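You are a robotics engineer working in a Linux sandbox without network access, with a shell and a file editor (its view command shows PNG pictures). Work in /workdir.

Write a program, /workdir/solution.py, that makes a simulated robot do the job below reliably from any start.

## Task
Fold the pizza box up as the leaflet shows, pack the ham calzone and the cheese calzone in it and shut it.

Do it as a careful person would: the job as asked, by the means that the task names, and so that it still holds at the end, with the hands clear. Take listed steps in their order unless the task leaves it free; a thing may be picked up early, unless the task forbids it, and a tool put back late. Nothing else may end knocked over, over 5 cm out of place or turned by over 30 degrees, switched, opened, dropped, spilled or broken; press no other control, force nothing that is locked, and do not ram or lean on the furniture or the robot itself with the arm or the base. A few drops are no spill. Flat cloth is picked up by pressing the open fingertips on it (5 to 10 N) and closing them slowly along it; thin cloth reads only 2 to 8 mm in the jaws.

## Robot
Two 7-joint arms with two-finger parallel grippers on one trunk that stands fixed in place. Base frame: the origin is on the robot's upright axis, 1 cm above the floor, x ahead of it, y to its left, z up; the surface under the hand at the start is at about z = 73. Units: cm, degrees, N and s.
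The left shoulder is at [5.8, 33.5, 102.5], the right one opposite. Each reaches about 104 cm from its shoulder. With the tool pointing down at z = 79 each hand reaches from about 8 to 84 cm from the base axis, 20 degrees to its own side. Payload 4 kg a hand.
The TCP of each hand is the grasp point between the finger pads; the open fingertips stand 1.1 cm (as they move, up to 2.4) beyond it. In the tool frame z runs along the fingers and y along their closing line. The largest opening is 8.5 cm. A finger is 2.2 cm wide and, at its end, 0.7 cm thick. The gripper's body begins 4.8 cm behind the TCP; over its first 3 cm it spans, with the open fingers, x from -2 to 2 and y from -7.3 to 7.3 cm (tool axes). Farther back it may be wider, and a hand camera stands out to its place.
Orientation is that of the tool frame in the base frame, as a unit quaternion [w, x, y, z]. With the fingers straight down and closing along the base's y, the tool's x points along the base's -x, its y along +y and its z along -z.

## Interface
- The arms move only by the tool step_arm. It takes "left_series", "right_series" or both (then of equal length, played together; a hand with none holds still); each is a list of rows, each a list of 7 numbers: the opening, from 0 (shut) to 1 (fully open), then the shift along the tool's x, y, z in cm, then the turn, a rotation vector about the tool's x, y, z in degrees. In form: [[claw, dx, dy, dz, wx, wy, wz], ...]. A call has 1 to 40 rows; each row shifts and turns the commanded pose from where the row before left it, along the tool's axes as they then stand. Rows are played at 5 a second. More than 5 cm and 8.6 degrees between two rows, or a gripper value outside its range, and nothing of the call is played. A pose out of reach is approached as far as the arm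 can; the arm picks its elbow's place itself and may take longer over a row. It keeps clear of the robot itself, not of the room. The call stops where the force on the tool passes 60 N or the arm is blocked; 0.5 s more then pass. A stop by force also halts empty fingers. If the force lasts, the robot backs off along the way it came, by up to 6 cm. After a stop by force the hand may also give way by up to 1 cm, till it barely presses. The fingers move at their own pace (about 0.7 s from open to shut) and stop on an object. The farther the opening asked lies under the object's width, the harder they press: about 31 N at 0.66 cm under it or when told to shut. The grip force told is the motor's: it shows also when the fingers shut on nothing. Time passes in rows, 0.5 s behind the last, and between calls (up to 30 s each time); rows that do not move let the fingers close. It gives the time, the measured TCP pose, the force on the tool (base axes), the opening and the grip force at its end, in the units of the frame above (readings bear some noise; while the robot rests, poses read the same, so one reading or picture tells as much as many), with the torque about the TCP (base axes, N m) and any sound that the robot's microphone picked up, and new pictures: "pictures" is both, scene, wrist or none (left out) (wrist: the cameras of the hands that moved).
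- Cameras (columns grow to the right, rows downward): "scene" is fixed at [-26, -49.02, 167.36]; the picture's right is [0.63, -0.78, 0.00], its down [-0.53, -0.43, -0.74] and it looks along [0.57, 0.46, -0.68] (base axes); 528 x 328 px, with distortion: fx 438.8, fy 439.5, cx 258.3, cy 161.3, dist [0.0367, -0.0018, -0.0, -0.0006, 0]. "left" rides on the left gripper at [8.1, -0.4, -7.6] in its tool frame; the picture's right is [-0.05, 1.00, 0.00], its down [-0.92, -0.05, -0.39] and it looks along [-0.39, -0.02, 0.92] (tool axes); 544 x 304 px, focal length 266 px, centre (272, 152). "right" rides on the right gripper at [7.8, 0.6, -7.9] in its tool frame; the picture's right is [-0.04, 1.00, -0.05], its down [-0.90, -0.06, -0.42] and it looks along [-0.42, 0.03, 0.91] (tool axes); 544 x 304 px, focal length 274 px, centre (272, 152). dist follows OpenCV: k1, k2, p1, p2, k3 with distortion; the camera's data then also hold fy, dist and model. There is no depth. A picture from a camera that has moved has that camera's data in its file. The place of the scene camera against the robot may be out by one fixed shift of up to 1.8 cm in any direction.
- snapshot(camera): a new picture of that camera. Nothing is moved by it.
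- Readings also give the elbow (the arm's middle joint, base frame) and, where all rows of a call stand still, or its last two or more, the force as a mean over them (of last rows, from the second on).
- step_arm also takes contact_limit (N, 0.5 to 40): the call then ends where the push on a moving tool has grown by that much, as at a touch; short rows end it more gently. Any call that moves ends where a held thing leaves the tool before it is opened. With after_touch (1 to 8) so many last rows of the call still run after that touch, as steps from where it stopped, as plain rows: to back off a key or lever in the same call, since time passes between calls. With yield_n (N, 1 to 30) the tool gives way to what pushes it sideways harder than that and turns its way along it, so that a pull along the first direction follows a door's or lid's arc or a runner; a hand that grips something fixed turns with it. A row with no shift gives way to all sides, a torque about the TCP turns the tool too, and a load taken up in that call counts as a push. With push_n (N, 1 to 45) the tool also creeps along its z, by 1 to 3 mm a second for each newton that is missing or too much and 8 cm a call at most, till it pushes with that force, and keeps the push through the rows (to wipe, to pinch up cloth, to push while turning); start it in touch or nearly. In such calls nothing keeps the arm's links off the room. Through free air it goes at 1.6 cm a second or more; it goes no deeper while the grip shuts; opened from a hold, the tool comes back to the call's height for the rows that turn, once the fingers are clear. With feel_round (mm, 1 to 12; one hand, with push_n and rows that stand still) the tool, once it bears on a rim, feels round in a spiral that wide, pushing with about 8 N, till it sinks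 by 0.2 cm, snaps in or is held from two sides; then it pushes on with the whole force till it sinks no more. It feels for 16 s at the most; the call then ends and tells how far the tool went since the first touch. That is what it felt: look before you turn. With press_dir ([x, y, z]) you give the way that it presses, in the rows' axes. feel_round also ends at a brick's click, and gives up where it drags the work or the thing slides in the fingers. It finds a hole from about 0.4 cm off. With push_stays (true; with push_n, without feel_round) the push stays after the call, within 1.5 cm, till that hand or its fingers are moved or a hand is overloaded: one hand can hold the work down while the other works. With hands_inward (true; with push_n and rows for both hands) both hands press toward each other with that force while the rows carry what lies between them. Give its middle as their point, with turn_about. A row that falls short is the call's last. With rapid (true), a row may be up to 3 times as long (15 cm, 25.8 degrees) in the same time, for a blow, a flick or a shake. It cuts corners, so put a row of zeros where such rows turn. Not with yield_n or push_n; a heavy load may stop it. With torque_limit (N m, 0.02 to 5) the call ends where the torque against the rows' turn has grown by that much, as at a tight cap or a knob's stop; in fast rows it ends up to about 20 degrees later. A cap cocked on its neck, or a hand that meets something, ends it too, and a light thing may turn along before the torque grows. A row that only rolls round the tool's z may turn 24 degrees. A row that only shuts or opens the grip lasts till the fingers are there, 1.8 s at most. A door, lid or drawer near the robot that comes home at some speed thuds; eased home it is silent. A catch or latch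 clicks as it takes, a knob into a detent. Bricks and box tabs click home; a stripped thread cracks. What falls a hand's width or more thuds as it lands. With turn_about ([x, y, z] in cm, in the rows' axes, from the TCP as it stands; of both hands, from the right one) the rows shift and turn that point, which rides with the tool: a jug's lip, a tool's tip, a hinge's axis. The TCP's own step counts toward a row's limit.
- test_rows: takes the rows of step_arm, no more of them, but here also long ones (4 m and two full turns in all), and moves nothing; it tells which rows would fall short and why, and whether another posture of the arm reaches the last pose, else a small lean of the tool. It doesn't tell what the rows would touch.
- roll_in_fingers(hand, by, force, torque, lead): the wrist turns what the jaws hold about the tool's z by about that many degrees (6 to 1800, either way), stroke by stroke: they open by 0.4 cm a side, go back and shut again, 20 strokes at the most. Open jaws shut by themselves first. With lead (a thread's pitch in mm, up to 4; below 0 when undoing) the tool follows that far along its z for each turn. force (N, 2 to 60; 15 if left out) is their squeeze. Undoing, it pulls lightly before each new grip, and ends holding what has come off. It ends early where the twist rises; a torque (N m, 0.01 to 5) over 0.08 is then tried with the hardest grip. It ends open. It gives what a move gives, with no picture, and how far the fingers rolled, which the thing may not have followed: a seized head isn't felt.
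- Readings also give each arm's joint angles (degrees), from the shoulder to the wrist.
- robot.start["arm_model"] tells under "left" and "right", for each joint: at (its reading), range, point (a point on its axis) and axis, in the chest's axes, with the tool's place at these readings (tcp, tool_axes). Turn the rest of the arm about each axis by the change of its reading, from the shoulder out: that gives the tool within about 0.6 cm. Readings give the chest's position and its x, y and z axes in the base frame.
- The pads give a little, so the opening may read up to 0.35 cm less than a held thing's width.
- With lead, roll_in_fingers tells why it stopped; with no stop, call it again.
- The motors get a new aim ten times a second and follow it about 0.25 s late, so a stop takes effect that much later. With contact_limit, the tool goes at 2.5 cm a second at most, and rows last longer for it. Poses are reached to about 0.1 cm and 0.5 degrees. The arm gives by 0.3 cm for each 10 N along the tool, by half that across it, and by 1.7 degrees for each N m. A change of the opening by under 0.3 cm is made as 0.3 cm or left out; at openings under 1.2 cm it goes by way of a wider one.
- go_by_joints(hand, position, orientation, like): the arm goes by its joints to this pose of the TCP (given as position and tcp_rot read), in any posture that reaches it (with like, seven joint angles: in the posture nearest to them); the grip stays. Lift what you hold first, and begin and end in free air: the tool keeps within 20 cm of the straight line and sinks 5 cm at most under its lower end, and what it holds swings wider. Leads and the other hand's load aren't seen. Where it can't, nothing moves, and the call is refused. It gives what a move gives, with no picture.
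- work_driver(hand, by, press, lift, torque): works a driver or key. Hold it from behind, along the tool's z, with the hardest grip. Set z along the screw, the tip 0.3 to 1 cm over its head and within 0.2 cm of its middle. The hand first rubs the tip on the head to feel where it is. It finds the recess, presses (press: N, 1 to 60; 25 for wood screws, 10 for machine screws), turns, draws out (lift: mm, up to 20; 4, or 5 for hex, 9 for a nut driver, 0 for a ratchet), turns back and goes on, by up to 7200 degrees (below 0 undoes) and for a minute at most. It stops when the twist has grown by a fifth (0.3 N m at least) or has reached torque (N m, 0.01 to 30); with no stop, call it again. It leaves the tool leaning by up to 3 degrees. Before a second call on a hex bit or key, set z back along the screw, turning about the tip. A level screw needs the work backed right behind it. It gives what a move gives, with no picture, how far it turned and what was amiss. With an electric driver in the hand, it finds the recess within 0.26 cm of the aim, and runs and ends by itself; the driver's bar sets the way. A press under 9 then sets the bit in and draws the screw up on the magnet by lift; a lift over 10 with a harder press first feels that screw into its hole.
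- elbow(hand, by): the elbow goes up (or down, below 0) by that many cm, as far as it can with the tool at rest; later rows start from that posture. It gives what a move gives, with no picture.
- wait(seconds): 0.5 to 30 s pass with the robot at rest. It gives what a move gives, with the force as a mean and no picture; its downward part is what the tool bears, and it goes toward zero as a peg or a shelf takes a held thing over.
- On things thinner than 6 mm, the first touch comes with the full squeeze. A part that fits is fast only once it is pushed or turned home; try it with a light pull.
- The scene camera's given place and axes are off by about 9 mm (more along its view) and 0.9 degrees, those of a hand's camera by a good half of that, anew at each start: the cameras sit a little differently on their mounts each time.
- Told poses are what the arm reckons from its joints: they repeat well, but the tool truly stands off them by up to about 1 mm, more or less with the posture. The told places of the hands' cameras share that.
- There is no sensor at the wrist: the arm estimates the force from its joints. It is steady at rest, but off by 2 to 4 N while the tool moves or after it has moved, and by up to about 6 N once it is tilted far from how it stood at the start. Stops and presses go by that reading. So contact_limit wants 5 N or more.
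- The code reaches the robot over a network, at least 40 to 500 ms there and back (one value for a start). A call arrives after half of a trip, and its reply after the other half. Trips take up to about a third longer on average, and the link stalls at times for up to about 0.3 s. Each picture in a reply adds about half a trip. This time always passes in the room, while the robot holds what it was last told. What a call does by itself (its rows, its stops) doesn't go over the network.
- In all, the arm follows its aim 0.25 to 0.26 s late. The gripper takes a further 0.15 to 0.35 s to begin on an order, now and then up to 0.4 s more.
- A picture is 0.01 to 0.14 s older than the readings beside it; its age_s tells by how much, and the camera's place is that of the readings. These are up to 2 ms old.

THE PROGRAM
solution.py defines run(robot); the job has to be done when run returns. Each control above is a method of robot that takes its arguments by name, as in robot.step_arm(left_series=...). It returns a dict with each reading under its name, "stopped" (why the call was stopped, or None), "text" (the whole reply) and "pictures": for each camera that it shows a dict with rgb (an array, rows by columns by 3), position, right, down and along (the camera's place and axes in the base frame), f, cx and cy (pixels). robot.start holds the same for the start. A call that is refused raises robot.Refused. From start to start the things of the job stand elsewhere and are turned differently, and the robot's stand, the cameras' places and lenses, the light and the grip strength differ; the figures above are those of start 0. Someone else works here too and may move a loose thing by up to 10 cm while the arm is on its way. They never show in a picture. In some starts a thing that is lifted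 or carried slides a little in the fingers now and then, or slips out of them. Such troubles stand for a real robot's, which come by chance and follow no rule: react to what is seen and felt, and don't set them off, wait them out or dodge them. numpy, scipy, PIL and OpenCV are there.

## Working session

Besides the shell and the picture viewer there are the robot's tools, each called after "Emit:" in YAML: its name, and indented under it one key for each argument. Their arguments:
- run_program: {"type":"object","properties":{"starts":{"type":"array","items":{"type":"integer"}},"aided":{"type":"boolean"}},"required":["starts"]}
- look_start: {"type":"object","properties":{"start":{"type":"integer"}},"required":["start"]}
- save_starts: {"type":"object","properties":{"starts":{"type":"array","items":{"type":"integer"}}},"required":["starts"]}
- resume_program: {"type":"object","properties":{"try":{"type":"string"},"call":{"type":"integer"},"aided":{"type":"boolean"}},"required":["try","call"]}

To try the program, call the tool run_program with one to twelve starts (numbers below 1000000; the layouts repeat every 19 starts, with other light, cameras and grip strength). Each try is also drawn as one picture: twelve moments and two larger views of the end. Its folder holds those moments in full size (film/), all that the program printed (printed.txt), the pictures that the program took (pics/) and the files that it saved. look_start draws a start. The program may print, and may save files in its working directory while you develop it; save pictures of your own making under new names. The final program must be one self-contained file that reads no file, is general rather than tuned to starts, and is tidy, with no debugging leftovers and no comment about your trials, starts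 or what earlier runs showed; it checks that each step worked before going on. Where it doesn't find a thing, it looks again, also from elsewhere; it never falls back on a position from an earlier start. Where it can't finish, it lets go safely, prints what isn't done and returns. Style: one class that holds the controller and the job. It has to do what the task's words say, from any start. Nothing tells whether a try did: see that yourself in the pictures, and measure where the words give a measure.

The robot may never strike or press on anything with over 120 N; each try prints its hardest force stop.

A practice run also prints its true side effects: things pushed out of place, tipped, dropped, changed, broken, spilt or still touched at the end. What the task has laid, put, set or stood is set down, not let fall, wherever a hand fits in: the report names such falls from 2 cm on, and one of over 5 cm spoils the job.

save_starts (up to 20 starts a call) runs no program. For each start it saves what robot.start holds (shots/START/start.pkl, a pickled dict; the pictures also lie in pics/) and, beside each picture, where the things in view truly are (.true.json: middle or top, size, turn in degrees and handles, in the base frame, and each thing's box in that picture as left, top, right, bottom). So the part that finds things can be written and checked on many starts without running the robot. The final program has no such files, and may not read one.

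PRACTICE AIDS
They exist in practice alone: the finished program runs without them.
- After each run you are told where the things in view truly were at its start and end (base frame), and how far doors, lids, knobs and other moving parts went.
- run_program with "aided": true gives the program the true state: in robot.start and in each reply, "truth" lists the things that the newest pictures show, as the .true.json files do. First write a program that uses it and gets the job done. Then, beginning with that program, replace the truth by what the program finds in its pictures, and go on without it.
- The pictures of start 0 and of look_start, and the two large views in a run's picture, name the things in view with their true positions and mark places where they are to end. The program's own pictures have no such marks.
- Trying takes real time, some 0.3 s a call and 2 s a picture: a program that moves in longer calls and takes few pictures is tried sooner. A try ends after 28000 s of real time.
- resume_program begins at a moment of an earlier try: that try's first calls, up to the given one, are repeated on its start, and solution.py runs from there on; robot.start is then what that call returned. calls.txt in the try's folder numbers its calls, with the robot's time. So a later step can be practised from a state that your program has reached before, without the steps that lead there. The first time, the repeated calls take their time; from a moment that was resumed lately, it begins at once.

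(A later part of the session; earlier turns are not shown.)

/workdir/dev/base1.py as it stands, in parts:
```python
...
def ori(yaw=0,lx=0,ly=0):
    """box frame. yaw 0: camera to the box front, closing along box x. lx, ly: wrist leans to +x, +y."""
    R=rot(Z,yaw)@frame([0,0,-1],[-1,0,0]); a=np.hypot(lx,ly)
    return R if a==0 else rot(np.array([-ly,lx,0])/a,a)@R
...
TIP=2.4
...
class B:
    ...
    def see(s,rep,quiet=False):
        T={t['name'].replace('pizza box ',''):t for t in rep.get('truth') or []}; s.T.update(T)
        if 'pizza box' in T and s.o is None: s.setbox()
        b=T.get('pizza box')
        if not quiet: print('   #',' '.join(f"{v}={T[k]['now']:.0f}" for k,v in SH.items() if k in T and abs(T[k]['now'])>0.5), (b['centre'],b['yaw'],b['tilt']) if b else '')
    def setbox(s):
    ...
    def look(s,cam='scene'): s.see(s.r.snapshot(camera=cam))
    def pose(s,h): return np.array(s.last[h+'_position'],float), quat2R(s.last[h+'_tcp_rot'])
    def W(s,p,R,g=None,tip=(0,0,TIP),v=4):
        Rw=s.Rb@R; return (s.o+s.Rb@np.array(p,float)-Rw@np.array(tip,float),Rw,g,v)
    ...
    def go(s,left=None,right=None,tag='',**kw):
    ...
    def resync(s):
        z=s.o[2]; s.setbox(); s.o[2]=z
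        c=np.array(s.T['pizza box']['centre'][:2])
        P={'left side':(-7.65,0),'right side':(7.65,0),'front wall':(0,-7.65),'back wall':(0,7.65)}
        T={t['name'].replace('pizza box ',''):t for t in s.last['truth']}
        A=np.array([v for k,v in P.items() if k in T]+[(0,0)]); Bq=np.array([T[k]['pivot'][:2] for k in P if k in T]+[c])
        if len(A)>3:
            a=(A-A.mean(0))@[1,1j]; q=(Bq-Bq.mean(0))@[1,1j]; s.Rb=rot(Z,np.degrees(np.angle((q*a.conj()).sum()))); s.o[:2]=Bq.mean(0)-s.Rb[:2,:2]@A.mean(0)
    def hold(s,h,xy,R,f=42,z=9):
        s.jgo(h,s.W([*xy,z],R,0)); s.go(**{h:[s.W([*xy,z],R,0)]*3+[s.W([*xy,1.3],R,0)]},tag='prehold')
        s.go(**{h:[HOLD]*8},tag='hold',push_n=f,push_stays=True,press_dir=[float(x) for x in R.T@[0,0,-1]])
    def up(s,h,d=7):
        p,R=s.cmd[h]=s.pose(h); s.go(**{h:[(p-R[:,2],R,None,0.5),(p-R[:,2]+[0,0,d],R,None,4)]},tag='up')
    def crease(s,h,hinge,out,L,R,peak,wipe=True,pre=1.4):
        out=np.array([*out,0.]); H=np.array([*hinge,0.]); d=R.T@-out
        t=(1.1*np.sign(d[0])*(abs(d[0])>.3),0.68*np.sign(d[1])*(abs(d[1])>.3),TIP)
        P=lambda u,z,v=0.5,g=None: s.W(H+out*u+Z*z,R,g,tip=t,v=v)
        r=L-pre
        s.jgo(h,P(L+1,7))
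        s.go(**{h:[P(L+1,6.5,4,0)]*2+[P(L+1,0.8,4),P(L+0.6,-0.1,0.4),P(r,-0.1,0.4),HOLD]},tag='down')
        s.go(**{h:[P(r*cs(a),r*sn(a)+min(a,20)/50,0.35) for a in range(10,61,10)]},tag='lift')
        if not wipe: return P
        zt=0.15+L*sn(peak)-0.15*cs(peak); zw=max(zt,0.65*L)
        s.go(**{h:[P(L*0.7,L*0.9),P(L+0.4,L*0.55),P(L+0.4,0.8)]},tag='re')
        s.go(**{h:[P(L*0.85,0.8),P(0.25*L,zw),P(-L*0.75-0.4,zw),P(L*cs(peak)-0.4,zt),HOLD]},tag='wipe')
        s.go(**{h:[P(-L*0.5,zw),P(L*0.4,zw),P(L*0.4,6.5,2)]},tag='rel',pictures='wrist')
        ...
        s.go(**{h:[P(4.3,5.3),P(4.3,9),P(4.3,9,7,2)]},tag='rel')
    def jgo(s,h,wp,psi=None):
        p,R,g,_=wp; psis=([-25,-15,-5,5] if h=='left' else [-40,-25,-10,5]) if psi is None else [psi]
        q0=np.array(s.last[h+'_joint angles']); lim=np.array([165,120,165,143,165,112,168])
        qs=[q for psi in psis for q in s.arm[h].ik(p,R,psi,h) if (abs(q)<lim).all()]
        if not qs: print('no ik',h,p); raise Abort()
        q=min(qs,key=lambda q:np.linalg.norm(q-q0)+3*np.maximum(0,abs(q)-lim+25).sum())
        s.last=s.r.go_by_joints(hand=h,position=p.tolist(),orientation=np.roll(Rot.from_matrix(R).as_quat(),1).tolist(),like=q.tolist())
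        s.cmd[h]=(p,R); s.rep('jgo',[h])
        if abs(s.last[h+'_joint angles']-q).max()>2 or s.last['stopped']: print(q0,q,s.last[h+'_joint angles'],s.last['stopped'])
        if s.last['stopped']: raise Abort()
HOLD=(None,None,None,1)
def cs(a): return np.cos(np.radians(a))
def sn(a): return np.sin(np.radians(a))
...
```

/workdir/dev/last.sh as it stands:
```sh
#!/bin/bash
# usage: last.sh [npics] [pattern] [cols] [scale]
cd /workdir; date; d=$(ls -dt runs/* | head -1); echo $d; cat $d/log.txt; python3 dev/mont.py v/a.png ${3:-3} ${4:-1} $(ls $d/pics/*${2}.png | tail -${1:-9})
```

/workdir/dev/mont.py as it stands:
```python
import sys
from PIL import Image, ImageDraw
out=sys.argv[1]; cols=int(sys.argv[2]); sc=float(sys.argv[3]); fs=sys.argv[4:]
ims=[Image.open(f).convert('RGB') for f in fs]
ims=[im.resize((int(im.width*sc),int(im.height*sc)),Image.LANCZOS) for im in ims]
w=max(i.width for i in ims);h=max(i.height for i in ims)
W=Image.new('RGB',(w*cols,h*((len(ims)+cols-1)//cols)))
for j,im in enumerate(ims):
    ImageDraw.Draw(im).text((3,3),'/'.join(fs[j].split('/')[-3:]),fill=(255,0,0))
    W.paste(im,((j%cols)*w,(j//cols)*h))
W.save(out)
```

Emit:
resume_program:
  try: "016_start8"
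  call: 20
  aided: true

```text
start 8: the program ran to its end; ended at 96 s after 14 calls; force stops 0; side effects: pizza box is still touched; picture: runs/017_start8/film.png
truly, at the start (base frame, cm): pizza box middle [40.5, 12.3, 74.8], turned -89.0 degrees; ham calzone middle [53.9, -9.2, 77.0], turned 110.0 degrees; pizza box inside top [40.7, 12.3, 75.0], turned -89.0 degrees; cheese calzone middle [43.9, -10.2, 77.0], turned -165.0 degrees; baking board middle [49.1, -10.7, 75.2], turned -89.0 degrees; pizza box left back ear middle [50.2, 22.2, 74.8], turned to 0.0 degrees (shut 90.0, open 0.0); pizza box back wall middle [50.4, 12.4, 74.8], turned to -0.0 degrees (shut 90.0, open 0.0); pizza box left lid wing middle [59.8, 21.4, 74.8], turned to 0.0 degrees (shut 90.0, open 0.0); pizza box left side middle [40.4, 22.1, 74.8], turned to 0.0 degrees (shut 90.0, open 0.0); pizza box lid middle [59.7, 12.6, 74.8], turned to -0.0 degrees (shut 90.0, open 0.0); pizza box right back ear middle [50.4, 2.7, 74.8], turned to 0.0 degrees (shut 90.0, open 0.0); pizza box right lid wing middle [60.1, 3.7, 74.8], turned to 0.0 degrees (shut 90.0, open 0.0); pizza box lid flap middle [68.5, 12.7, 74.8], turned to 0.0 degrees (shut 90.0, open 0.0); pizza box right side middle [40.7, 2.5, 74.8], turned to 0.0 degrees (shut 90.0, open 0.0); pizza box left front ear middle [30.4, 22.0, 74.8], turned to -0.0 degrees (shut 90.0, open 0.0); pizza box front wall middle [30.7, 12.2, 74.8], turned to -0.0 degrees (shut 90.0, open 0.0)
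truly, at the end (base frame, cm): pizza box middle [40.7, 12.7, 74.8], turned -89.0 degrees; ham calzone middle [53.9, -9.2, 77.0], turned 110.0 degrees; pizza box inside top [40.9, 12.7, 75.0], turned -89.0 degrees; cheese calzone middle [43.9, -10.2, 77.0], turned -165.0 degrees; pizza box left side middle [40.5, 20.7, 77.0], turned to 80.4 degrees (shut 90.0, open 0.0); pizza box right side middle [41.0, 3.9, 76.6], turned to 57.0 degrees (shut 90.0, open 0.0); pizza box left back ear middle [50.3, 21.0, 76.9], turned to -0.9 degrees (shut 90.0, open 0.0); pizza box back wall middle [50.6, 12.9, 74.8], turned to 0.0 degrees (shut 90.0, open 0.0); pizza box front wall middle [30.9, 12.4, 74.8], turned to -0.0 degrees (shut 90.0, open 0.0); pizza box left front ear middle [30.5, 20.5, 76.9], turned to -0.9 degrees (shut 90.0, open 0.0); pizza box right back ear middle [50.7, 4.1, 76.6], turned to -1.2 degrees (shut 90.0, open 0.0); pizza box right front ear middle [30.9, 3.6, 76.6], turned to -1.2 degrees (shut 90.0, open 0.0); pizza box wall top middle [28.4, 12.4, 74.8], turned to -0.0 degrees (shut 90.0, open 0.0); pizza box inner wall middle [26.0, 12.3, 74.8], turned to -0.0 degrees (shut 90.0, open 0.0); pizza box lid middle [59.9, 13.2, 74.8], turned to -0.0 degrees (shut 90.0, open 0.0); pizza box left lid wing middle [59.9, 22.0, 74.8], turned to 0.0 degrees (shut 90.0, open 0.0)
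truly, parts that move: pizza box left back ear turns from 90 (shut) to 0 (open) degrees: 0 at the start, -6.2 to 0 on the way, -0.9 at the end; pizza box back wall turns from 90 (shut) to 0 (open) degrees: -0 at the start, -0 to -0 on the way, 0 at the end; pizza box left lid wing turns from 90 (shut) to 0 (open) degrees: 0 at the start, 0 to 0 on the way, 0 at the end; pizza box left side turns from 90 (shut) to 0 (open) degrees: 0 at the start, 0 to 137.4 on the way, 80.4 at the end; pizza box lid turns from 90 (shut) to 0 (open) degrees: -0 at the start, -0 to -0 on the way, -0 at the end; pizza box right back ear turns from 90 (shut) to 0 (open) degrees: 0 at the start, -5.6 to 0 on the way, -1.2 at the end; pizza box right lid wing turns from 90 (shut) to 0 (open) degrees: 0 at the start, 0 to 0 on the way, 0 at the end; pizza box lid flap turns from 90 (shut) to 0 (open) degrees: 0 at the start, 0 to 0 on the way, 0 at the end
```

```bash
cd /workdir && dev/last.sh 2 '' 3 0.8 | cut -c1-130
```

```text
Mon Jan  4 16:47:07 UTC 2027
runs/017_start8
   # LS=54 RS=57 LFE=-1 RFE=-1 LBE=-1 RBE=-1 ([40.7, 12.6, 74.8], -89.0, 0)
 t=71.0 | l tip[-12.8  -0.    2.8] err[ 0. -0. -0.] F[ 0.  1. -1.] w0.0 g24 oF42   # LS=54 RS=57 LFE=-1 RFE=-1 LBE=-1 RBE=-1 ([40.
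u0 t=73.4 | l tip[-8.8  0.   3. ] err[-0.  0.  0.] F[-2.  0. -0.] w0.0 g20 oF42   # LS=93 RS=57 LFE=-1 RFE=-1 LBE=-1 RBE=-1 ([40.7
u-1 t=74.3 | l tip[-7.9  0.   2.9] err[-0.1  0.  -0. ] F[-3.  0. -1.] w0.0 g20 oF42   # LS=111 RS=57 LFE=-1 RFE=-1 LBE=-1 RBE=-1 (
u-2 t=75.3 | l tip[-6.9  0.   3. ] err[-0.2  0.   0. ] F[-3.  0.  1.] w0.0 g20 oF42   # LS=126 RS=57 LFE=-1 RFE=-1 LBE=-1 RBE=-1 (
u-3 t=76.3 | l tip[-6.1  0.   3. ] err[-0.3  0.   0. ] F[-7.  0.  3.] w0.0 g20 oF42   # LS=136 RS=57 LFE=-3 RFE=-1 LBE=-3 RBE=-1 (
u-2 t=77.3 | l tip[-6.7  0.   3.1] err[0.  0.1 0.1] F[-1.  0.  3.] w0.0 g20 oF42   # LS=128 RS=57 LFE=-1 RFE=-1 LBE=-1 RBE=-1 ([40
u-1 t=78.3 | l tip[-7.8  0.   3. ] err[-0.   0.   0.1] F[-1. -0.  1.] w0.0 g20 oF42   # LS=112 RS=57 LFE=-1 RFE=-1 LBE=-1 RBE=-1 (
u0 t=79.2 | l tip[-8.7  0.   2.9] err[-0.  0.  0.] F[-0.  1.  0.] w0.0 g20 oF41   # LS=94 RS=57 LFE=-1 RFE=-1 LBE=-1 RBE=-1 ([40.7
u1 t=80.2 | l tip[-9.7 -0.1  3. ] err[-0.  -0.1  0. ] F[ 0. -0.  1.] w0.0 g24 oF42   # LS=80 RS=57 LFE=-1 RFE=-1 LBE=-1 RBE=-1 ([4
u2 t=81.2 | l tip[-10.8   0.1   2.9] err[-0.   0.1 -0. ] F[ 1.  0. -1.] w0.0 g24 oF41   # LS=74 RS=57 LFE=-1 RFE=-1 LBE=-1 RBE=-1 
long t=87.8 | l tip[-6.   0.1  3. ] err[-0.3  0.1  0. ] F[-6.  1.  3.] w0.0 g20 oF41   # LS=137 RS=57 LFE=-6 RFE=-1 LBE=-6 RBE=-1 
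back t=90.4 | l tip[-10.7   0.    2.9] err[ 0.  0. -0.] F[ 1. -0.  1.] w0.0 g24 oF41   # LS=80 RS=57 LFE=-1 RFE=-1 LBE=-1 RBE=-1 (
again t=92.9 | l tip[-6.1  0.   3. ] err[-0.3  0.   0.1] F[-7. -1.  2.] w0.0 g19 oF41   # LS=137 RS=57 LFE=-4 RFE=-1 LBE=-4 RBE=-1
back t=95.5 | l tip[-10.8   0.    2.9] err[-0.  0. -0.] F[ 1. -1.  0.] w0.0 g24 oF41   # LS=80 RS=57 LFE=-1 RFE=-1 LBE=-1 RBE=-1 (
```

```bash
cd /workdir
python3 - <<'E'
s=open('dev/base1.py').read()
a=s.index("        zt=0.15+L*sn(peak)"); b=s.index("    def jgo(")
s=s[:a]+'''        A=lambda a,r=L-0.9: P(r*cs(a)+.15*sn(a),.15+r*sn(a)-.15*cs(a))
        s.go(**{h:[P(L*0.7,L*0.9),P(L+0.4,L*0.55,1),P(L+0.4,0.8,1),P(L*0.85,0.8)]+[A(a) for a in np.linspace(60,peak,8)]+[HOLD]*10},tag='wipe')
        s.go(**{h:[A(a,L-0.6) for a in np.linspace(peak,75,5)]+[P(L*0.4,6.5,2)]},tag='rel',pictures='wrist')
    def ear(s,h,sx,sy,R,peak=155,z=1.2,rho=3.2):
        def P(a,z=z,v=0.8,gap=0):
            e=np.array([-sx*sn(a),sy*cs(a),0]); n=np.array([sx*cs(a),sy*sn(a),0]); d=abs(R.T@n)
            return s.W(np.array([sx*7.75,sy*7.33,z])+rho*e+n*(.15+gap+1.1*d[0]+.7*d[1]),R,0,v=v)
        s.go(**{h:[P(0,6.5,4,1.8),P(0,z,2,1.8)]+[P(a) for a in np.linspace(0,90,7)]},tag='ear90')
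        s.go(**{h:[P(a) for a in np.linspace(100,peak,6)]+[HOLD]*6},tag='ear',pictures='wrist')
        s.go(**{h:[P(a) for a in np.linspace(peak,85,4)]+[P(85,6.5,2)]},tag='rel')
'''+s[b:]
s=s.replace("p,R=s.cmd[h]=s.pose(h); s.go(**{h:[(p-R[:,2],R,None,0.5),(p-R[:,2]+[0,0,d],R,None,4)]},tag='up')","p,R=s.cmd[h]=s.pose(h); s.go(**{h:[(p+[0,0,2],R,None,1),(p+[0,0,d+1.5],R,None,4)]},tag='up'); s.cmd[h]=s.pose(h)")
s=s.replace("(b['centre'],b['yaw'],b['tilt']) if b else ''","*([*b['centre'][:2],b['yaw'],b['tilt']] if b else [])")
open('dev/base1.py','w').write(s)
E
cat dev/base1.py > solution.py; cat >> solution.py <<'E'
def main(robot):
    b=B(robot); W=b.W
    b.o[2]-=0.02; b.resync()
    b.hold('left',(-5,0),ori(-90,-20))
    b.crease('right',(7.65,0),(1,0),4.3,ori(90,-2),140,pre=1.2)
    b.up('left'); b.resync()
    b.go(left=[W([-12,0,9],ori(-90,-10))])
    b.hold('right',(4.5,0),ori(90,20))
    b.crease('left',(-7.65,0),(-1,0),4.3,ori(-90,2),140,pre=1.2)
    b.resync()
    b.ear('left',-1,-1,ori(-90)); b.ear('left',-1,1,ori(-90))
    b.go(left=[W([-12,0,9],ori(-90,-10))]); b.up('right'); b.go(right=[W([12,0,9],ori(90))])
    b.hold('left',(-4.5,0),ori(-90,-20))
    b.resync()
    b.ear('right',1,-1,ori(90)); b.ear('right',1,1,ori(90))
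    b.look()
E
```

```text
(no output)
```

Emit:
run_program:
  starts: [8]
  aided: true

```text
start 8: the program ran to its end; ended at 128 s after 39 calls; force stops 0; side effects: pizza box is still touched; picture: runs/018_start8/film.png
truly, at the start (base frame, cm): pizza box middle [40.5, 12.3, 74.8], turned -89.0 degrees; ham calzone middle [53.9, -9.2, 77.0], turned 110.0 degrees; pizza box inside top [40.7, 12.3, 75.0], turned -89.0 degrees; cheese calzone middle [43.9, -10.2, 77.0], turned -165.0 degrees; baking board middle [49.1, -10.7, 75.2], turned -89.0 degrees; pizza box left back ear middle [50.2, 22.2, 74.8], turned to 0.0 degrees (shut 90.0, open 0.0); pizza box back wall middle [50.4, 12.4, 74.8], turned to -0.0 degrees (shut 90.0, open 0.0); pizza box left lid wing middle [59.8, 21.4, 74.8], turned to 0.0 degrees (shut 90.0, open 0.0); pizza box left side middle [40.4, 22.1, 74.8], turned to 0.0 degrees (shut 90.0, open 0.0); pizza box lid middle [59.7, 12.6, 74.8], turned to -0.0 degrees (shut 90.0, open 0.0); pizza box right back ear middle [50.4, 2.7, 74.8], turned to 0.0 degrees (shut 90.0, open 0.0); pizza box right lid wing middle [60.1, 3.7, 74.8], turned to 0.0 degrees (shut 90.0, open 0.0); pizza box lid flap middle [68.5, 12.7, 74.8], turned to 0.0 degrees (shut 90.0, open 0.0); pizza box right side middle [40.7, 2.5, 74.8], turned to 0.0 degrees (shut 90.0, open 0.0); pizza box left front ear middle [30.4, 22.0, 74.8], turned to -0.0 degrees (shut 90.0, open 0.0); pizza box front wall middle [30.7, 12.2, 74.8], turned to -0.0 degrees (shut 90.0, open 0.0)
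truly, at the end (base frame, cm): pizza box middle [40.8, 12.5, 74.8], turned -88.0 degrees; ham calzone middle [53.9, -9.2, 77.0], turned 110.0 degrees; pizza box inside top [41.0, 12.5, 75.0], turned -88.0 degrees; cheese calzone middle [43.9, -10.2, 77.0], turned -165.0 degrees; pizza box left side middle [40.6, 20.8, 76.9], turned to 73.5 degrees (shut 90.0, open 0.0); pizza box right back ear middle [48.6, 6.7, 77.6], turned to 83.5 degrees (shut 90.0, open 0.0); pizza box left back ear middle [48.4, 18.7, 77.6], turned to 80.1 degrees (shut 90.0, open 0.0); pizza box left front ear middle [32.9, 18.0, 77.7], turned to 81.8 degrees (shut 90.0, open 0.0); pizza box back wall middle [50.6, 12.8, 74.8], turned to 0.0 degrees (shut 90.0, open 0.0); pizza box right side middle [41.0, 4.2, 76.9], turned to 71.9 degrees (shut 90.0, open 0.0); pizza box front wall middle [31.0, 12.3, 74.8], turned to 0.0 degrees (shut 90.0, open 0.0); pizza box right front ear middle [33.2, 6.6, 77.7], turned to 80.4 degrees (shut 90.0, open 0.0); pizza box wall top middle [28.5, 12.2, 74.8], turned to -0.0 degrees (shut 90.0, open 0.0); pizza box lid middle [59.9, 13.1, 74.8], turned to -0.0 degrees (shut 90.0, open 0.0); pizza box right lid wing middle [60.4, 4.2, 74.8], turned to 0.0 degrees (shut 90.0, open 0.0); pizza box inner wall middle [26.0, 12.1, 74.8], turned to -0.0 degrees (shut 90.0, open 0.0)
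truly, parts that move: pizza box left back ear turns from 90 (shut) to 0 (open) degrees: 0 at the start, -4.8 to 148.2 on the way, 80.1 at the end; pizza box back wall turns from 90 (shut) to 0 (open) degrees: -0 at the start, -0 to -0 on the way, 0 at the end; pizza box left lid wing turns from 90 (shut) to 0 (open) degrees: 0 at the start, 0 to 0 on the way, 0 at the end; pizza box left side turns from 90 (shut) to 0 (open) degrees: 0 at the start, 0 to 136.7 on the way, 73.5 at the end; pizza box lid turns from 90 (shut) to 0 (open) degrees: -0 at the start, -0 to -0 on the way, -0 at the end; pizza box right back ear turns from 90 (shut) to 0 (open) degrees: 0 at the start, -3.6 to 150.5 on the way, 83.5 at the end; pizza box right lid wing turns from 90 (shut) to 0 (open) degrees: 0 at the start, 0 to 0 on the way, 0 at the end; pizza box lid flap turns from 90 (shut) to 0 (open) degrees: 0 at the start, 0 to 0 on the way, 0 at the end
```

```bash
cd /workdir && dev/last.sh 6 '' 3 0.8 | cut -c1-170 | grep -v "^jgo\|^prehold"
```

```text
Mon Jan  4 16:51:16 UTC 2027
runs/018_start8
   #  40.5 12.3 -89.0 0
hold t=12.5 | l tip[-5.  -0.1  0.6] err[0. 0. 0.] F[-3. -4. 42.] w0.0 g20 oF0   #  40.5 12.3 -89.0 0
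down t=25.1 | r tip[13.1 -0.   0.1] err[ 1.2 -0.   0.1] F[21. -4. 10.] w0.0 g20 oF41   #  40.6 12.3 -89.0 0
lift t=28.5 | r tip[11.2  0.   3.7] err[0.8 0.  0.5] F[16. -2. 14.] w0.0 g20 oF41   # RS=56 40.6 12.4 -89.0 0
wipe t=38.0 | r tip[ 6.5 -0.1  2.6] err[ 0.2 -0.1  0.1] F[4. 0. 3.] w0.0 g20 oF41   # RS=136 RFE=-4 RBE=-4 40.7 12.4 -89.0 0
rel t=42.4 | r tip[10.5  0.   6.4] err[ 0.   0.  -0.1] F[-1.  0. -0.] w0.0 g24 oF41   # RS=76 RFE=-1 RBE=-1 40.7 12.4 -89.0 0
up t=43.8 | l tip[-5.   0.1  7.5] err[ 0.   0.  -1.6] F[ 0.  1. -0.] w0.0 g24 oF1   # RS=76 RFE=-1 RBE=-1 40.7 12.4 -89.0 0
 t=44.8 | l tip[-12.   0.   9.] err[-0.1  0.   0. ] F[-0.  0.  1.] w0.0 g23 oF0   # RS=76 RFE=-1 RBE=-1 40.7 12.4 -89.0 0
hold t=51.5 | r tip[ 4.5 -0.   0.6] err[0. 0. 0.] F[12. -6. 41.] w0.0 g20 oF1   # RS=76 RFE=-1 RBE=-1 40.7 12.4 -89.0 0
down t=56.8 | l tip[-13.1  -0.1   0.1] err[-1.2 -0.1  0.1] F[-22.   0.   8.] w0.0 g20 oF41   # RS=76 RFE=-1 RBE=-1 40.7 12.4 -89.0 0
lift t=60.1 | l tip[-11.2  -0.1   3.7] err[-0.8 -0.1  0.6] F[-18.  -3.  18.] w0.0 g20 oF42   # LS=58 RS=76 RFE=-1 RBE=-1 40.7 12.4 -89.0 0
wipe t=69.7 | l tip[-6.5 -0.1  2.5] err[-0.3 -0.1  0.1] F[-5. -2.  3.] w0.0 g20 oF41   # LS=137 RS=76 LFE=-5 RFE=-1 LBE=-5 RBE=-1 40.7 12.5 -89.0 0
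rel t=74.0 | l tip[-10.4   0.    6.5] err[ 0.   0.  -0.1] F[-0.  1. -2.] w0.0 g24 oF41   # LS=76 RS=76 LFE=-1 RFE=-1 LBE=-1 RBE=-1 40.7 12.5 -89.0 0
ear90 t=78.8 | l tip[-4.6 -8.2  1.1] err[-0.   0.  -0.1] F[ 1. -1.  0.] w0.0 g23 oF40   # LS=89 RS=76 LFE=105 RFE=-1 LBE=-1 RBE=-1 40.7 12.5 -89.0 0
ear t=81.8 | l tip[-5.1 -5.   1.1] err[ 0.   0.1 -0.1] F[ 1. -2. -0.] w0.0 g24 oF40   # LS=73 RS=76 LFE=152 RFE=-1 LBE=-1 RBE=-1 40.7 12.5 -89.0 0
rel t=84.4 | l tip[-4.6 -8.5  6.4] err[ 0.   0.  -0.1] F[ 0. -1. -0.] w0.0 g23 oF40   # LS=73 RS=76 LFE=82 RFE=-1 LBE=-1 RBE=-1 40.8 12.6 -89.0 0
ear90 t=89.6 | l tip[-4.6  8.2  1.1] err[-0.   0.  -0.1] F[-0.  1. -1.] w0.0 g24 oF40   # LS=89 RS=76 LFE=82 RFE=-1 LBE=100 RBE=-1 40.8 12.6 -88.0 0
ear t=92.5 | l tip[-5.1  5.1  1.1] err[-0.   0.  -0.1] F[0. 0. 0.] w0.0 g24 oF40   # LS=74 RS=76 LFE=82 RFE=-1 LBE=148 RBE=-1 40.8 12.6 -88.0 0
rel t=95.2 | l tip[-4.6  8.5  6.5] err[ 0. -0. -0.] F[ 1.  1. -1.] w0.0 g24 oF41   # LS=74 RS=76 LFE=82 RFE=-1 LBE=80 RBE=-1 40.8 12.6 -88.0 0
 t=96.3 | l tip[-12.    0.    8.9] err[-0.  -0.  -0.1] F[1. 1. 1.] w0.0 g23 oF42   # LS=74 RS=76 LFE=82 RFE=-1 LBE=80 RBE=-1 40.8 12.6 -88.0 0
up t=97.7 | r tip[4.6 0.1 6.8] err[ 0.2 -0.  -2.3] F[ 0.  2. -1.] w0.0 g24 oF1   # LS=74 RS=76 LFE=82 RFE=-1 LBE=80 RBE=-1 40.7 12.6 -88.0 0
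 t=99.0 | r tip[12.  -0.1  9. ] err[-0. -0. -0.] F[-0.  1. -0.] w0.0 g24 oF1   # LS=74 RS=76 LFE=82 RFE=-1 LBE=80 RBE=-1 40.7 12.6 -88.0 0
hold t=105.0 | l tip[-4.5 -0.1  0.6] err[0. 0. 0.] F[-2. -6. 42.] w0.0 g20 oF-0   # LS=74 RS=76 LFE=82 RFE=-1 LBE=80 RBE=-1 40.7 12.6 -88.0 0
ear90 t=109.6 | r tip[ 4.5 -8.3  1.3] err[-0.1 -0.1  0.1] F[-2. -1. -1.] w0.0 g24 oF42   # LS=74 RS=90 LFE=82 RFE=100 LBE=80 RBE=-1 40.7 12.6 -88.0 0
ear t=112.6 | r tip[ 5.1 -5.1  1.3] err[-0.  -0.1  0.1] F[-2.  0. -1.] w0.0 g24 oF42   # LS=74 RS=73 LFE=82 RFE=148 LBE=80 RBE=-1 40.7 12.6 -88.0 0
rel t=116.0 | r tip[ 4.7 -8.5  6.6] err[0.  0.  0.1] F[ 0.  0. -1.] w0.0 g24 oF42   # LS=74 RS=73 LFE=82 RFE=80 LBE=80 RBE=-1 40.8 12.6 -88.0 0
ear90 t=121.1 | r tip[4.6 8.2 1.2] err[ 0. -0. -0.] F[ 0.  1. -0.] w0.0 g24 oF42   # LS=74 RS=88 LFE=82 RFE=80 LBE=80 RBE=104 40.8 12.6 -88.0 0
ear t=124.9 | r tip[5.1 5.  1.2] err[-0. -0. -0.] F[-0.  3. -1.] w0.0 g24 oF42   # LS=74 RS=72 LFE=82 RFE=80 LBE=80 RBE=150 40.8 12.5 -88.0 0
rel t=127.5 | r tip[4.7 8.5 6.5] err[ 0. -0. -0.] F[-1.  1. -1.] w0.0 g24 oF42   # LS=74 RS=72 LFE=82 RFE=80 LBE=80 RBE=84 40.8 12.5 -88.0 0   # LS=74 RS=72 LFE=82 RFE=80
```

View /workdir/v/a.png

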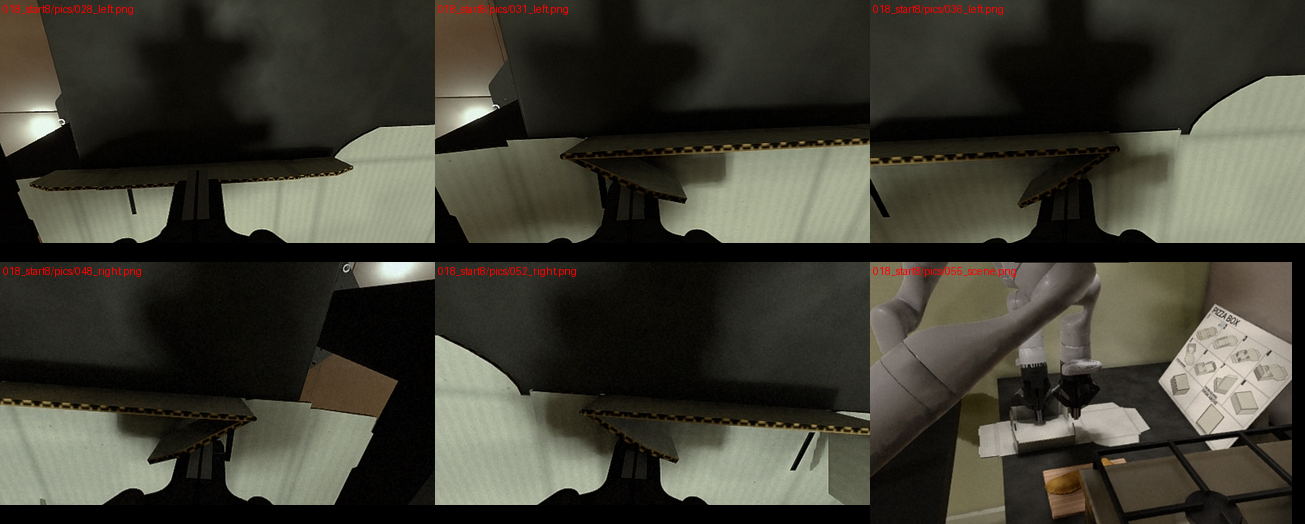

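```bash
cd /workdir
sed -i "s/for k,v in SH.items() if k in T and abs(T\[k\]\['now'\])>0.5)/for k,v in SH.items() if k in T and abs(T[k]['now']-old.get(k,0))>0.7)/; s/T={t\['name'\].replace('pizza box ',''):t for t in rep.get('truth') or \[\]}; s.T.update(T)/old={k:t.get('now',0) for k,t in s.T.items()}; T={t['name'].replace('pizza box ',''):t for t in rep.get('truth') or []}; s.T.update(T)/" dev/base1.py
cat dev/base1.py > solution.py; cat >> solution.py <<'E'
def main(robot):
    b=B(robot); W=b.W
    b.o[2]-=0.02; b.resync()
    b.up('left'); b.jgo('right',W([3,-17,12],ori(0)))
    b.hold('left',(0,6.5),ori(180,0,18)); b.resync()
    R=ori(0,0,2); t=(-1.1,0,TIP)
    P=lambda y,z,v=0.5: W([0,y,z],R,0,tip=t,v=v)
    b.go(right=[P(-17.6,6,3),P(-17.6,0,2),P(-16.65+.6,0),HOLD],tag='pre',pictures='wrist')
    for a in (5,10,15,20,30,45,60,75,90):
        r=9-0.6-min(a,20)/40
        b.go(right=[P(-7.65-r*cs(a),r*sn(a))],tag=f'a{a}')
    b.look('right');b.look('left')
E
```

```text
(no output)
```

Emit:
resume_program:
  try: "018_start8"
  call: 39
  aided: true

```text
start 8: the program crashed; ended at 129 s after 2 calls; force stops 0; side effects: none; picture: runs/019_start8/film.png
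truly, at the start (base frame, cm): pizza box middle [40.5, 12.3, 74.8], turned -89.0 degrees; ham calzone middle [53.9, -9.2, 77.0], turned 110.0 degrees; pizza box inside top [40.7, 12.3, 75.0], turned -89.0 degrees; cheese calzone middle [43.9, -10.2, 77.0], turned -165.0 degrees; baking board middle [49.1, -10.7, 75.2], turned -89.0 degrees; pizza box left back ear middle [50.2, 22.2, 74.8], turned to 0.0 degrees (shut 90.0, open 0.0); pizza box back wall middle [50.4, 12.4, 74.8], turned to -0.0 degrees (shut 90.0, open 0.0); pizza box left lid wing middle [59.8, 21.4, 74.8], turned to 0.0 degrees (shut 90.0, open 0.0); pizza box left side middle [40.4, 22.1, 74.8], turned to 0.0 degrees (shut 90.0, open 0.0); pizza box lid middle [59.7, 12.6, 74.8], turned to -0.0 degrees (shut 90.0, open 0.0); pizza box right back ear middle [50.4, 2.7, 74.8], turned to 0.0 degrees (shut 90.0, open 0.0); pizza box right lid wing middle [60.1, 3.7, 74.8], turned to 0.0 degrees (shut 90.0, open 0.0); pizza box lid flap middle [68.5, 12.7, 74.8], turned to 0.0 degrees (shut 90.0, open 0.0); pizza box right side middle [40.7, 2.5, 74.8], turned to 0.0 degrees (shut 90.0, open 0.0); pizza box left front ear middle [30.4, 22.0, 74.8], turned to -0.0 degrees (shut 90.0, open 0.0); pizza box front wall middle [30.7, 12.2, 74.8], turned to -0.0 degrees (shut 90.0, open 0.0)
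truly, at the end (base frame, cm): pizza box middle [40.8, 12.6, 74.8], turned -88.0 degrees; ham calzone middle [53.9, -9.2, 77.0], turned 110.0 degrees; pizza box inside top [41.0, 12.6, 75.0], turned -88.0 degrees; cheese calzone middle [43.9, -10.2, 77.0], turned -165.0 degrees; pizza box right back ear middle [48.5, 6.8, 77.6], turned to 83.5 degrees (shut 90.0, open 0.0); pizza box left side middle [40.6, 20.8, 76.9], turned to 73.5 degrees (shut 90.0, open 0.0); pizza box back wall middle [50.6, 12.8, 74.8], turned to 0.0 degrees (shut 90.0, open 0.0); pizza box left back ear middle [48.4, 18.7, 77.6], turned to 80.1 degrees (shut 90.0, open 0.0); pizza box left front ear middle [32.9, 18.0, 77.7], turned to 81.8 degrees (shut 90.0, open 0.0); pizza box right side middle [41.0, 4.2, 76.9], turned to 71.9 degrees (shut 90.0, open 0.0); pizza box lid middle [59.9, 13.1, 74.8], turned to -0.0 degrees (shut 90.0, open 0.0); pizza box right lid wing middle [60.4, 4.3, 74.8], turned to 0.0 degrees (shut 90.0, open 0.0); pizza box front wall middle [31.0, 12.3, 74.8], turned to 0.0 degrees (shut 90.0, open 0.0); pizza box right front ear middle [33.2, 6.6, 77.7], turned to 80.4 degrees (shut 90.0, open 0.0); pizza box wall top middle [28.5, 12.2, 74.8], turned to -0.0 degrees (shut 90.0, open 0.0); pizza box inner wall middle [26.0, 12.2, 74.8], turned to -0.0 degrees (shut 90.0, open 0.0)
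truly, parts that move: pizza box left back ear turns from 90 (shut) to 0 (open) degrees: 0 at the start, -4.8 to 148.2 on the way, 80.1 at the end; pizza box back wall turns from 90 (shut) to 0 (open) degrees: -0 at the start, -0 to -0 on the way, 0 at the end; pizza box left lid wing turns from 90 (shut) to 0 (open) degrees: 0 at the start, 0 to 0 on the way, 0 at the end; pizza box left side turns from 90 (shut) to 0 (open) degrees: 0 at the start, 0 to 136.7 on the way, 73.5 at the end; pizza box lid turns from 90 (shut) to 0 (open) degrees: -0 at the start, -0 to -0 on the way, -0 at the end; pizza box right back ear turns from 90 (shut) to 0 (open) degrees: 0 at the start, -3.6 to 150.5 on the way, 83.5 at the end; pizza box right lid wing turns from 90 (shut) to 0 (open) degrees: 0 at the start, 0 to 0 on the way, 0 at the end; pizza box lid flap turns from 90 (shut) to 0 (open) degrees: 0 at the start, 0 to 0 on the way, 0 at the end
Traceback (most recent call last):
  File "solution.py", line 8, in run
    try: main(robot)
         ~~~~^^^^^^^
  File "solution.py", line 169, in main
    b.up('left'); b.jgo('right',W([3,-17,12],ori(0)))
                  ~~~~~^^^^^^^^^^^^^^^^^^^^^^^^^^^^^^
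  File "solution.py", line 151, in jgo
    s.last=s.r.go_by_joints(hand=h,position=p.tolist(),orientation=np.roll(Rot.from_matrix(R).as_quat(),1).tolist(),like=q.tolist())
           ~~~~~~~~~~~~~~~~^^^^^^^^^^^^^^^^^^^^^^^^^^^^^^^^^^^^^^^^^^^^^^^^^^^^^^^^^^^^^^^^^^^^^^^^^^^^^^^^^^^^^^^^^^^^^^^^^^^^^^^^^
Refused: it found no way there; nothing moved
```

```bash
cd /workdir && dev/last.sh 3 '' 3 0.8 | cut -c1-170 | grep -v "^jgo\|^prehold"
```

```text
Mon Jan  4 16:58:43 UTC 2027
runs/019_start8
   # LS=74 RS=72 LFE=82 RFE=80 LBE=80 RBE=84 40.8 12.5 -88.0 0
up t=129.0 | l tip[-4.4 -0.   7.4] err[ 0.   0.  -1.7] F[-0.  0.  0.] w0.0 g23 oF-1   #  40.8 12.6 -88.0 0
```

```bash
cd /workdir && sed -i "s/b.up('left'); b.jgo('right',W(\[3,-17,12\],ori(0)))/b.up('left'); b.go(left=[W([-12,0,9],ori(-90))],right=[W([12,0,9],ori(90))]); b.go(left=[W([-8,10,9],ori(180))],right=[W([8,-14,9],ori(90))]); b.jgo('right',W([3,-17,12],ori(0)))/" solution.py
```

```text
(no output)
```

Emit:
resume_program:
  try: "018_start8"
  call: 39
  aided: true

```text
start 8: the program ran to its end; ended at 169 s after 19 calls; force stops 0; side effects: pizza box is still touched; picture: runs/020_start8/film.png
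truly, at the start (base frame, cm): pizza box middle [40.5, 12.3, 74.8], turned -89.0 degrees; ham calzone middle [53.9, -9.2, 77.0], turned 110.0 degrees; pizza box inside top [40.7, 12.3, 75.0], turned -89.0 degrees; cheese calzone middle [43.9, -10.2, 77.0], turned -165.0 degrees; baking board middle [49.1, -10.7, 75.2], turned -89.0 degrees; pizza box left back ear middle [50.2, 22.2, 74.8], turned to 0.0 degrees (shut 90.0, open 0.0); pizza box back wall middle [50.4, 12.4, 74.8], turned to -0.0 degrees (shut 90.0, open 0.0); pizza box left lid wing middle [59.8, 21.4, 74.8], turned to 0.0 degrees (shut 90.0, open 0.0); pizza box left side middle [40.4, 22.1, 74.8], turned to 0.0 degrees (shut 90.0, open 0.0); pizza box lid middle [59.7, 12.6, 74.8], turned to -0.0 degrees (shut 90.0, open 0.0); pizza box right back ear middle [50.4, 2.7, 74.8], turned to 0.0 degrees (shut 90.0, open 0.0); pizza box right lid wing middle [60.1, 3.7, 74.8], turned to 0.0 degrees (shut 90.0, open 0.0); pizza box lid flap middle [68.5, 12.7, 74.8], turned to 0.0 degrees (shut 90.0, open 0.0); pizza box right side middle [40.7, 2.5, 74.8], turned to 0.0 degrees (shut 90.0, open 0.0); pizza box left front ear middle [30.4, 22.0, 74.8], turned to -0.0 degrees (shut 90.0, open 0.0); pizza box front wall middle [30.7, 12.2, 74.8], turned to -0.0 degrees (shut 90.0, open 0.0)
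truly, at the end (base frame, cm): pizza box middle [41.3, 12.4, 74.8], turned -89.0 degrees; ham calzone middle [53.9, -9.2, 77.0], turned 110.0 degrees; pizza box inside top [41.4, 12.4, 75.0], turned -89.0 degrees; cheese calzone middle [43.9, -10.2, 77.0], turned -165.0 degrees; pizza box back wall middle [51.1, 12.7, 74.9], turned to 1.0 degrees (shut 90.0, open 0.0); pizza box right back ear middle [49.0, 6.6, 77.6], turned to 83.3 degrees (shut 90.0, open 0.0); pizza box left back ear middle [48.9, 18.6, 77.6], turned to 80.0 degrees (shut 90.0, open 0.0); pizza box left front ear middle [33.4, 18.0, 77.7], turned to 81.7 degrees (shut 90.0, open 0.0); pizza box right front ear middle [33.6, 6.5, 77.7], turned to 80.2 degrees (shut 90.0, open 0.0); pizza box inner wall middle [27.2, 12.1, 76.7], turned to -0.6 degrees (shut 90.0, open 0.0); pizza box front wall middle [31.4, 12.2, 74.8], turned to -0.1 degrees (shut 90.0, open 0.0); pizza box wall top middle [29.0, 12.2, 75.1], turned to 41.9 degrees (shut 90.0, open 0.0); pizza box right side middle [41.4, 4.1, 76.9], turned to 71.9 degrees (shut 90.0, open 0.0); pizza box left side middle [41.1, 20.7, 76.9], turned to 73.5 degrees (shut 90.0, open 0.0); pizza box lid middle [60.4, 12.8, 74.9], turned to -0.6 degrees (shut 90.0, open 0.0); pizza box right lid wing middle [60.8, 4.0, 74.9], turned to 0.0 degrees (shut 90.0, open 0.0)
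truly, parts that move: pizza box left back ear turns from 90 (shut) to 0 (open) degrees: 0 at the start, 0 to 80.1 on the way, 80 at the end; pizza box back wall turns from 90 (shut) to 0 (open) degrees: -0 at the start, -0 to 5.9 on the way, 1 at the end; pizza box left lid wing turns from 90 (shut) to 0 (open) degrees: 0 at the start, 0 to 0 on the way, 0 at the end; pizza box left side turns from 90 (shut) to 0 (open) degrees: 0 at the start, 0 to 73.5 on the way, 73.5 at the end; pizza box lid turns from 90 (shut) to 0 (open) degrees: -0 at the start, -0.6 to -0 on the way, -0.6 at the end; pizza box right back ear turns from 90 (shut) to 0 (open) degrees: 0 at the start, 0 to 83.5 on the way, 83.3 at the end; pizza box right lid wing turns from 90 (shut) to 0 (open) degrees: 0 at the start, 0 to 0 on the way, 0 at the end; pizza box lid flap turns from 90 (shut) to 0 (open) degrees: 0 at the start, 0 to 0 on the way, 0 at the end
```

```bash
cd /workdir && dev/last.sh 3 '' 3 0.8 | cut -c1-170 | grep -v "^jgo\|^prehold"
```

```text
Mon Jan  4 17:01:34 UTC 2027
runs/020_start8
   # LS=74 RS=72 LFE=82 RFE=80 LBE=80 RBE=84 40.8 12.5 -88.0 0
up t=129.0 | l tip[-4.4 -0.   7.4] err[ 0.   0.  -1.7] F[-0.  0.  0.] w0.0 g23 oF-1   #  40.8 12.6 -88.0 0
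 t=130.2 | l tip[-12.    0.1   9. ] err[0.  0.1 0. ] F[-1. -0. -1.] w0.0 g23 | r tip[12.1  0.1  9. ] err[ 0.1  0.1 -0. ] F[-1.  0.  0.] w0.0 g24   #  40.8 12.6 -88.0 0
 t=133.2 | l tip[-8. 10.  9.] err[ 0. -0. -0.] F[-1.  1. -0.] w0.0 g24 | r tip[  8.2 -13.9   9. ] err[ 0.2  0.1 -0. ] F[-1.  1. -2.] w0.0 g25   #  40.8 12.6 -88.0 0
[  25.6   41.3  -54.3  105.  -139.3  -55.4   -6.1] [  31.3   44.5  -60.6   96.5 -137.7  -65.  -102.6] [32.5, 43.3, -58.2, 96.4, -139.3, -64.1, -101.2] None
hold t=154.2 | l tip[0.  6.5 0.5] err[0. 0. 0.] F[ -5. -11.  43.] w0.0 g20 oF-1   #  40.8 12.5 -88.0 0
pre t=157.0 | r tip[  0.  -17.8  -0.1] err[ 0.  -0.6 -0.1] F[-1. -8. -0.] w0.0 g20 oF40   #  40.9 12.5 -89.0 0
a5 t=158.0 | r tip[ -0.  -17.7   0.5] err[-0.  -0.7 -0.2] F[ -1. -10.  -2.] w0.0 g20 oF40   # BW=1 41.0 12.5 -89.0 1
a10 t=159.0 | r tip[ -0.  -17.6   1.3] err[-0.  -0.8 -0.2] F[ -1. -11.  -1.] w0.0 g20 oF40   # FW=1 BW=3 41.0 12.5 -89.0 3
a15 t=159.9 | r tip[ -0.1 -17.3   2.1] err[-0.1 -0.8 -0. ] F[ -1. -11.   1.] w0.0 g20 oF42   # FW=6 WT=8 IW=7 BW=0 41.1 12.5 -89.0 0
a20 t=160.9 | r tip[ -0.  -17.    2.8] err[-0.  -0.7  0. ] F[  0. -10.   0.] w0.0 g20 oF41   # WT=12 IW=12 41.1 12.5 -89.0 0
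a30 t=162.1 | r tip[ -0.1 -16.1   4. ] err[-0.1 -0.5  0. ] F[-0. -7.  2.] w0.0 g20 oF41   # FW=8 WT=26 IW=15 41.2 12.5 -89.0 0
a45 t=163.7 | r tip[ -0.  -14.6   5.6] err[-0.  -0.2 -0.1] F[-0. -2. -0.] w0.0 g20 oF41   # FW=14 WT=40 41.2 12.5 -89.0 0
a60 t=165.2 | r tip[ -0.  -12.8   6.8] err[-0.  -0.1 -0. ] F[ 1. -2.  0.] w0.0 g20 oF41   # WT=59 IW=14 BW=3 41.2 12.5 -89.0 3
a75 t=166.8 | r tip[ -0.  -10.7   7.7] err[ 0.   0.1 -0. ] F[-1. -3. -0.] w0.0 g20 oF40   # WT=81 IW=12 BW=6 41.3 12.4 -89.0 6
a90 t=168.4 | r tip[-0.  -8.7  7.9] err[ 0.   0.1 -0. ] F[-1.  0.  1.] w0.0 g24 oF40   # FW=-0 WT=42 IW=-1 BW=1 41.3 12.4 -89.0 0   #  41.3 12.4 -89.0 0   #  41.3 12.4 -8
```

```bash
cd /workdir
cat runs/020_start8/calls.txt | tail -22 | head -9 | tr '\n' ';'; cat dev/base1.py > solution.py; cat >> solution.py <<'E'
def main(robot):
    b=B(robot); W=b.W
    b.o[2]-=0.02; b.resync()
    b.hold('left',(-1,2),ori(180,0,20)); b.resync()
    R=ori(0,-2); t=(0,0.68,TIP)
    P=lambda x,a,up=0,v=0.5,r=7.3: W([x,-7.65-r*cs(a),r*sn(a)+up],R,0,tip=t,v=v)
    b.go(right=[P(8.2,0,7,3),P(8.2,0,0,2),P(7.2-.7,0),HOLD],tag='pre',pictures='wrist')
    for a in (5,10,15,20,30,45,60):
        b.go(right=[P(6.5,a)],tag=f'a{a}')
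    b.go(right=[P(8.5,60)],tag='rel',pictures='wrist')
    t=(-1.1,0,TIP); R=ori(0)
    P=lambda y,z,v=0.5: W([0,y,z],R,0,tip=t,v=v)
    A=lambda a,r=8: P(-7.65-r*cs(a)-.15*sn(a),r*sn(a)+.15)
    b.go(right=[W([9,-19,7],R),P(-17.5,7,3),P(-17.5,2.3,2),P(-15.8,2.3)]+[A(a) for a in (40,50,60,70,80,90)],tag='90')
    for a in (20,40,60,80,100): b.go(right=[P(-7.8+3.7*sn(a),4.6+3.7*cs(a))],tag=f'r{a}')
    b.look('right');b.look('left')
E
```

```text
37 124.9 s step_arm;38 127.5 s step_arm;39 127.6 s snapshot;40 129.0 s step_arm;41 130.2 s step_arm;42 133.2 s step_arm;43 138.7 s go_by_joints;44 150.4 s go_by_joints;45 152.0 s step_arm;
```

Emit:
resume_program:
  try: "020_start8"
  call: 43
  aided: true

```text
start 8: the program ran to its end; ended at 183 s after 20 calls; force stops 0; side effects: pizza box is still touched; picture: runs/021_start8/film.png
truly, at the start (base frame, cm): pizza box middle [40.5, 12.3, 74.8], turned -89.0 degrees; ham calzone middle [53.9, -9.2, 77.0], turned 110.0 degrees; pizza box inside top [40.7, 12.3, 75.0], turned -89.0 degrees; cheese calzone middle [43.9, -10.2, 77.0], turned -165.0 degrees; baking board middle [49.1, -10.7, 75.2], turned -89.0 degrees; pizza box left back ear middle [50.2, 22.2, 74.8], turned to 0.0 degrees (shut 90.0, open 0.0); pizza box back wall middle [50.4, 12.4, 74.8], turned to -0.0 degrees (shut 90.0, open 0.0); pizza box left lid wing middle [59.8, 21.4, 74.8], turned to 0.0 degrees (shut 90.0, open 0.0); pizza box left side middle [40.4, 22.1, 74.8], turned to 0.0 degrees (shut 90.0, open 0.0); pizza box lid middle [59.7, 12.6, 74.8], turned to -0.0 degrees (shut 90.0, open 0.0); pizza box right back ear middle [50.4, 2.7, 74.8], turned to 0.0 degrees (shut 90.0, open 0.0); pizza box right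 lid wing middle [60.1, 3.7, 74.8], turned to 0.0 degrees (shut 90.0, open 0.0); pizza box lid flap middle [68.5, 12.7, 74.8], turned to 0.0 degrees (shut 90.0, open 0.0); pizza box right side middle [40.7, 2.5, 74.8], turned to 0.0 degrees (shut 90.0, open 0.0); pizza box left front ear middle [30.4, 22.0, 74.8], turned to -0.0 degrees (shut 90.0, open 0.0); pizza box front wall middle [30.7, 12.2, 74.8], turned to -0.0 degrees (shut 90.0, open 0.0)
truly, at the end (base frame, cm): pizza box middle [40.9, 12.5, 74.8], turned -89.0 degrees; ham calzone middle [53.9, -9.2, 77.0], turned 110.0 degrees; pizza box inside top [41.1, 12.5, 75.0], turned -89.0 degrees; cheese calzone middle [43.9, -10.2, 77.0], turned -165.0 degrees; pizza box left back ear middle [48.6, 18.6, 77.6], turned to 80.1 degrees (shut 90.0, open 0.0); pizza box right front ear middle [33.2, 6.7, 77.7], turned to 80.4 degrees (shut 90.0, open 0.0); pizza box left front ear middle [33.1, 18.1, 77.7], turned to 81.8 degrees (shut 90.0, open 0.0); pizza box back wall middle [50.7, 12.7, 74.8], turned to 0.0 degrees (shut 90.0, open 0.0); pizza box front wall middle [31.1, 12.4, 74.8], turned to 0.1 degrees (shut 90.0, open 0.0); pizza box left side middle [40.8, 20.8, 76.9], turned to 73.5 degrees (shut 90.0, open 0.0); pizza box right back ear middle [48.6, 6.6, 77.6], turned to 83.4 degrees (shut 90.0, open 0.0); pizza box wall top middle [28.6, 12.4, 74.8], turned to 1.1 degrees (shut 90.0, open 0.0); pizza box right side middle [41.0, 4.2, 76.9], turned to 71.9 degrees (shut 90.0, open 0.0); pizza box inner wall middle [26.1, 12.3, 74.9], turned to -0.1 degrees (shut 90.0, open 0.0); pizza box lid middle [60.0, 12.8, 74.8], turned to -0.0 degrees (shut 90.0, open 0.0); pizza box left lid wing middle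 [60.2, 21.6, 74.8], turned to 0.0 degrees (shut 90.0, open 0.0)
truly, parts that move: pizza box left back ear turns from 90 (shut) to 0 (open) degrees: 0 at the start, 0 to 80.1 on the way, 80.1 at the end; pizza box back wall turns from 90 (shut) to 0 (open) degrees: -0 at the start, -0 to -0 on the way, 0 at the end; pizza box left lid wing turns from 90 (shut) to 0 (open) degrees: 0 at the start, 0 to 0 on the way, 0 at the end; pizza box left side turns from 90 (shut) to 0 (open) degrees: 0 at the start, 0 to 73.5 on the way, 73.5 at the end; pizza box lid turns from 90 (shut) to 0 (open) degrees: -0 at the start, -0 to -0 on the way, -0 at the end; pizza box right back ear turns from 90 (shut) to 0 (open) degrees: 0 at the start, 0 to 83.5 on the way, 83.4 at the end; pizza box right lid wing turns from 90 (shut) to 0 (open) degrees: 0 at the start, 0 to 0 on the way, 0 at the end; pizza box lid flap turns from 90 (shut) to 0 (open) degrees: 0 at the start, 0 to 0 on the way, 0 at the end
```

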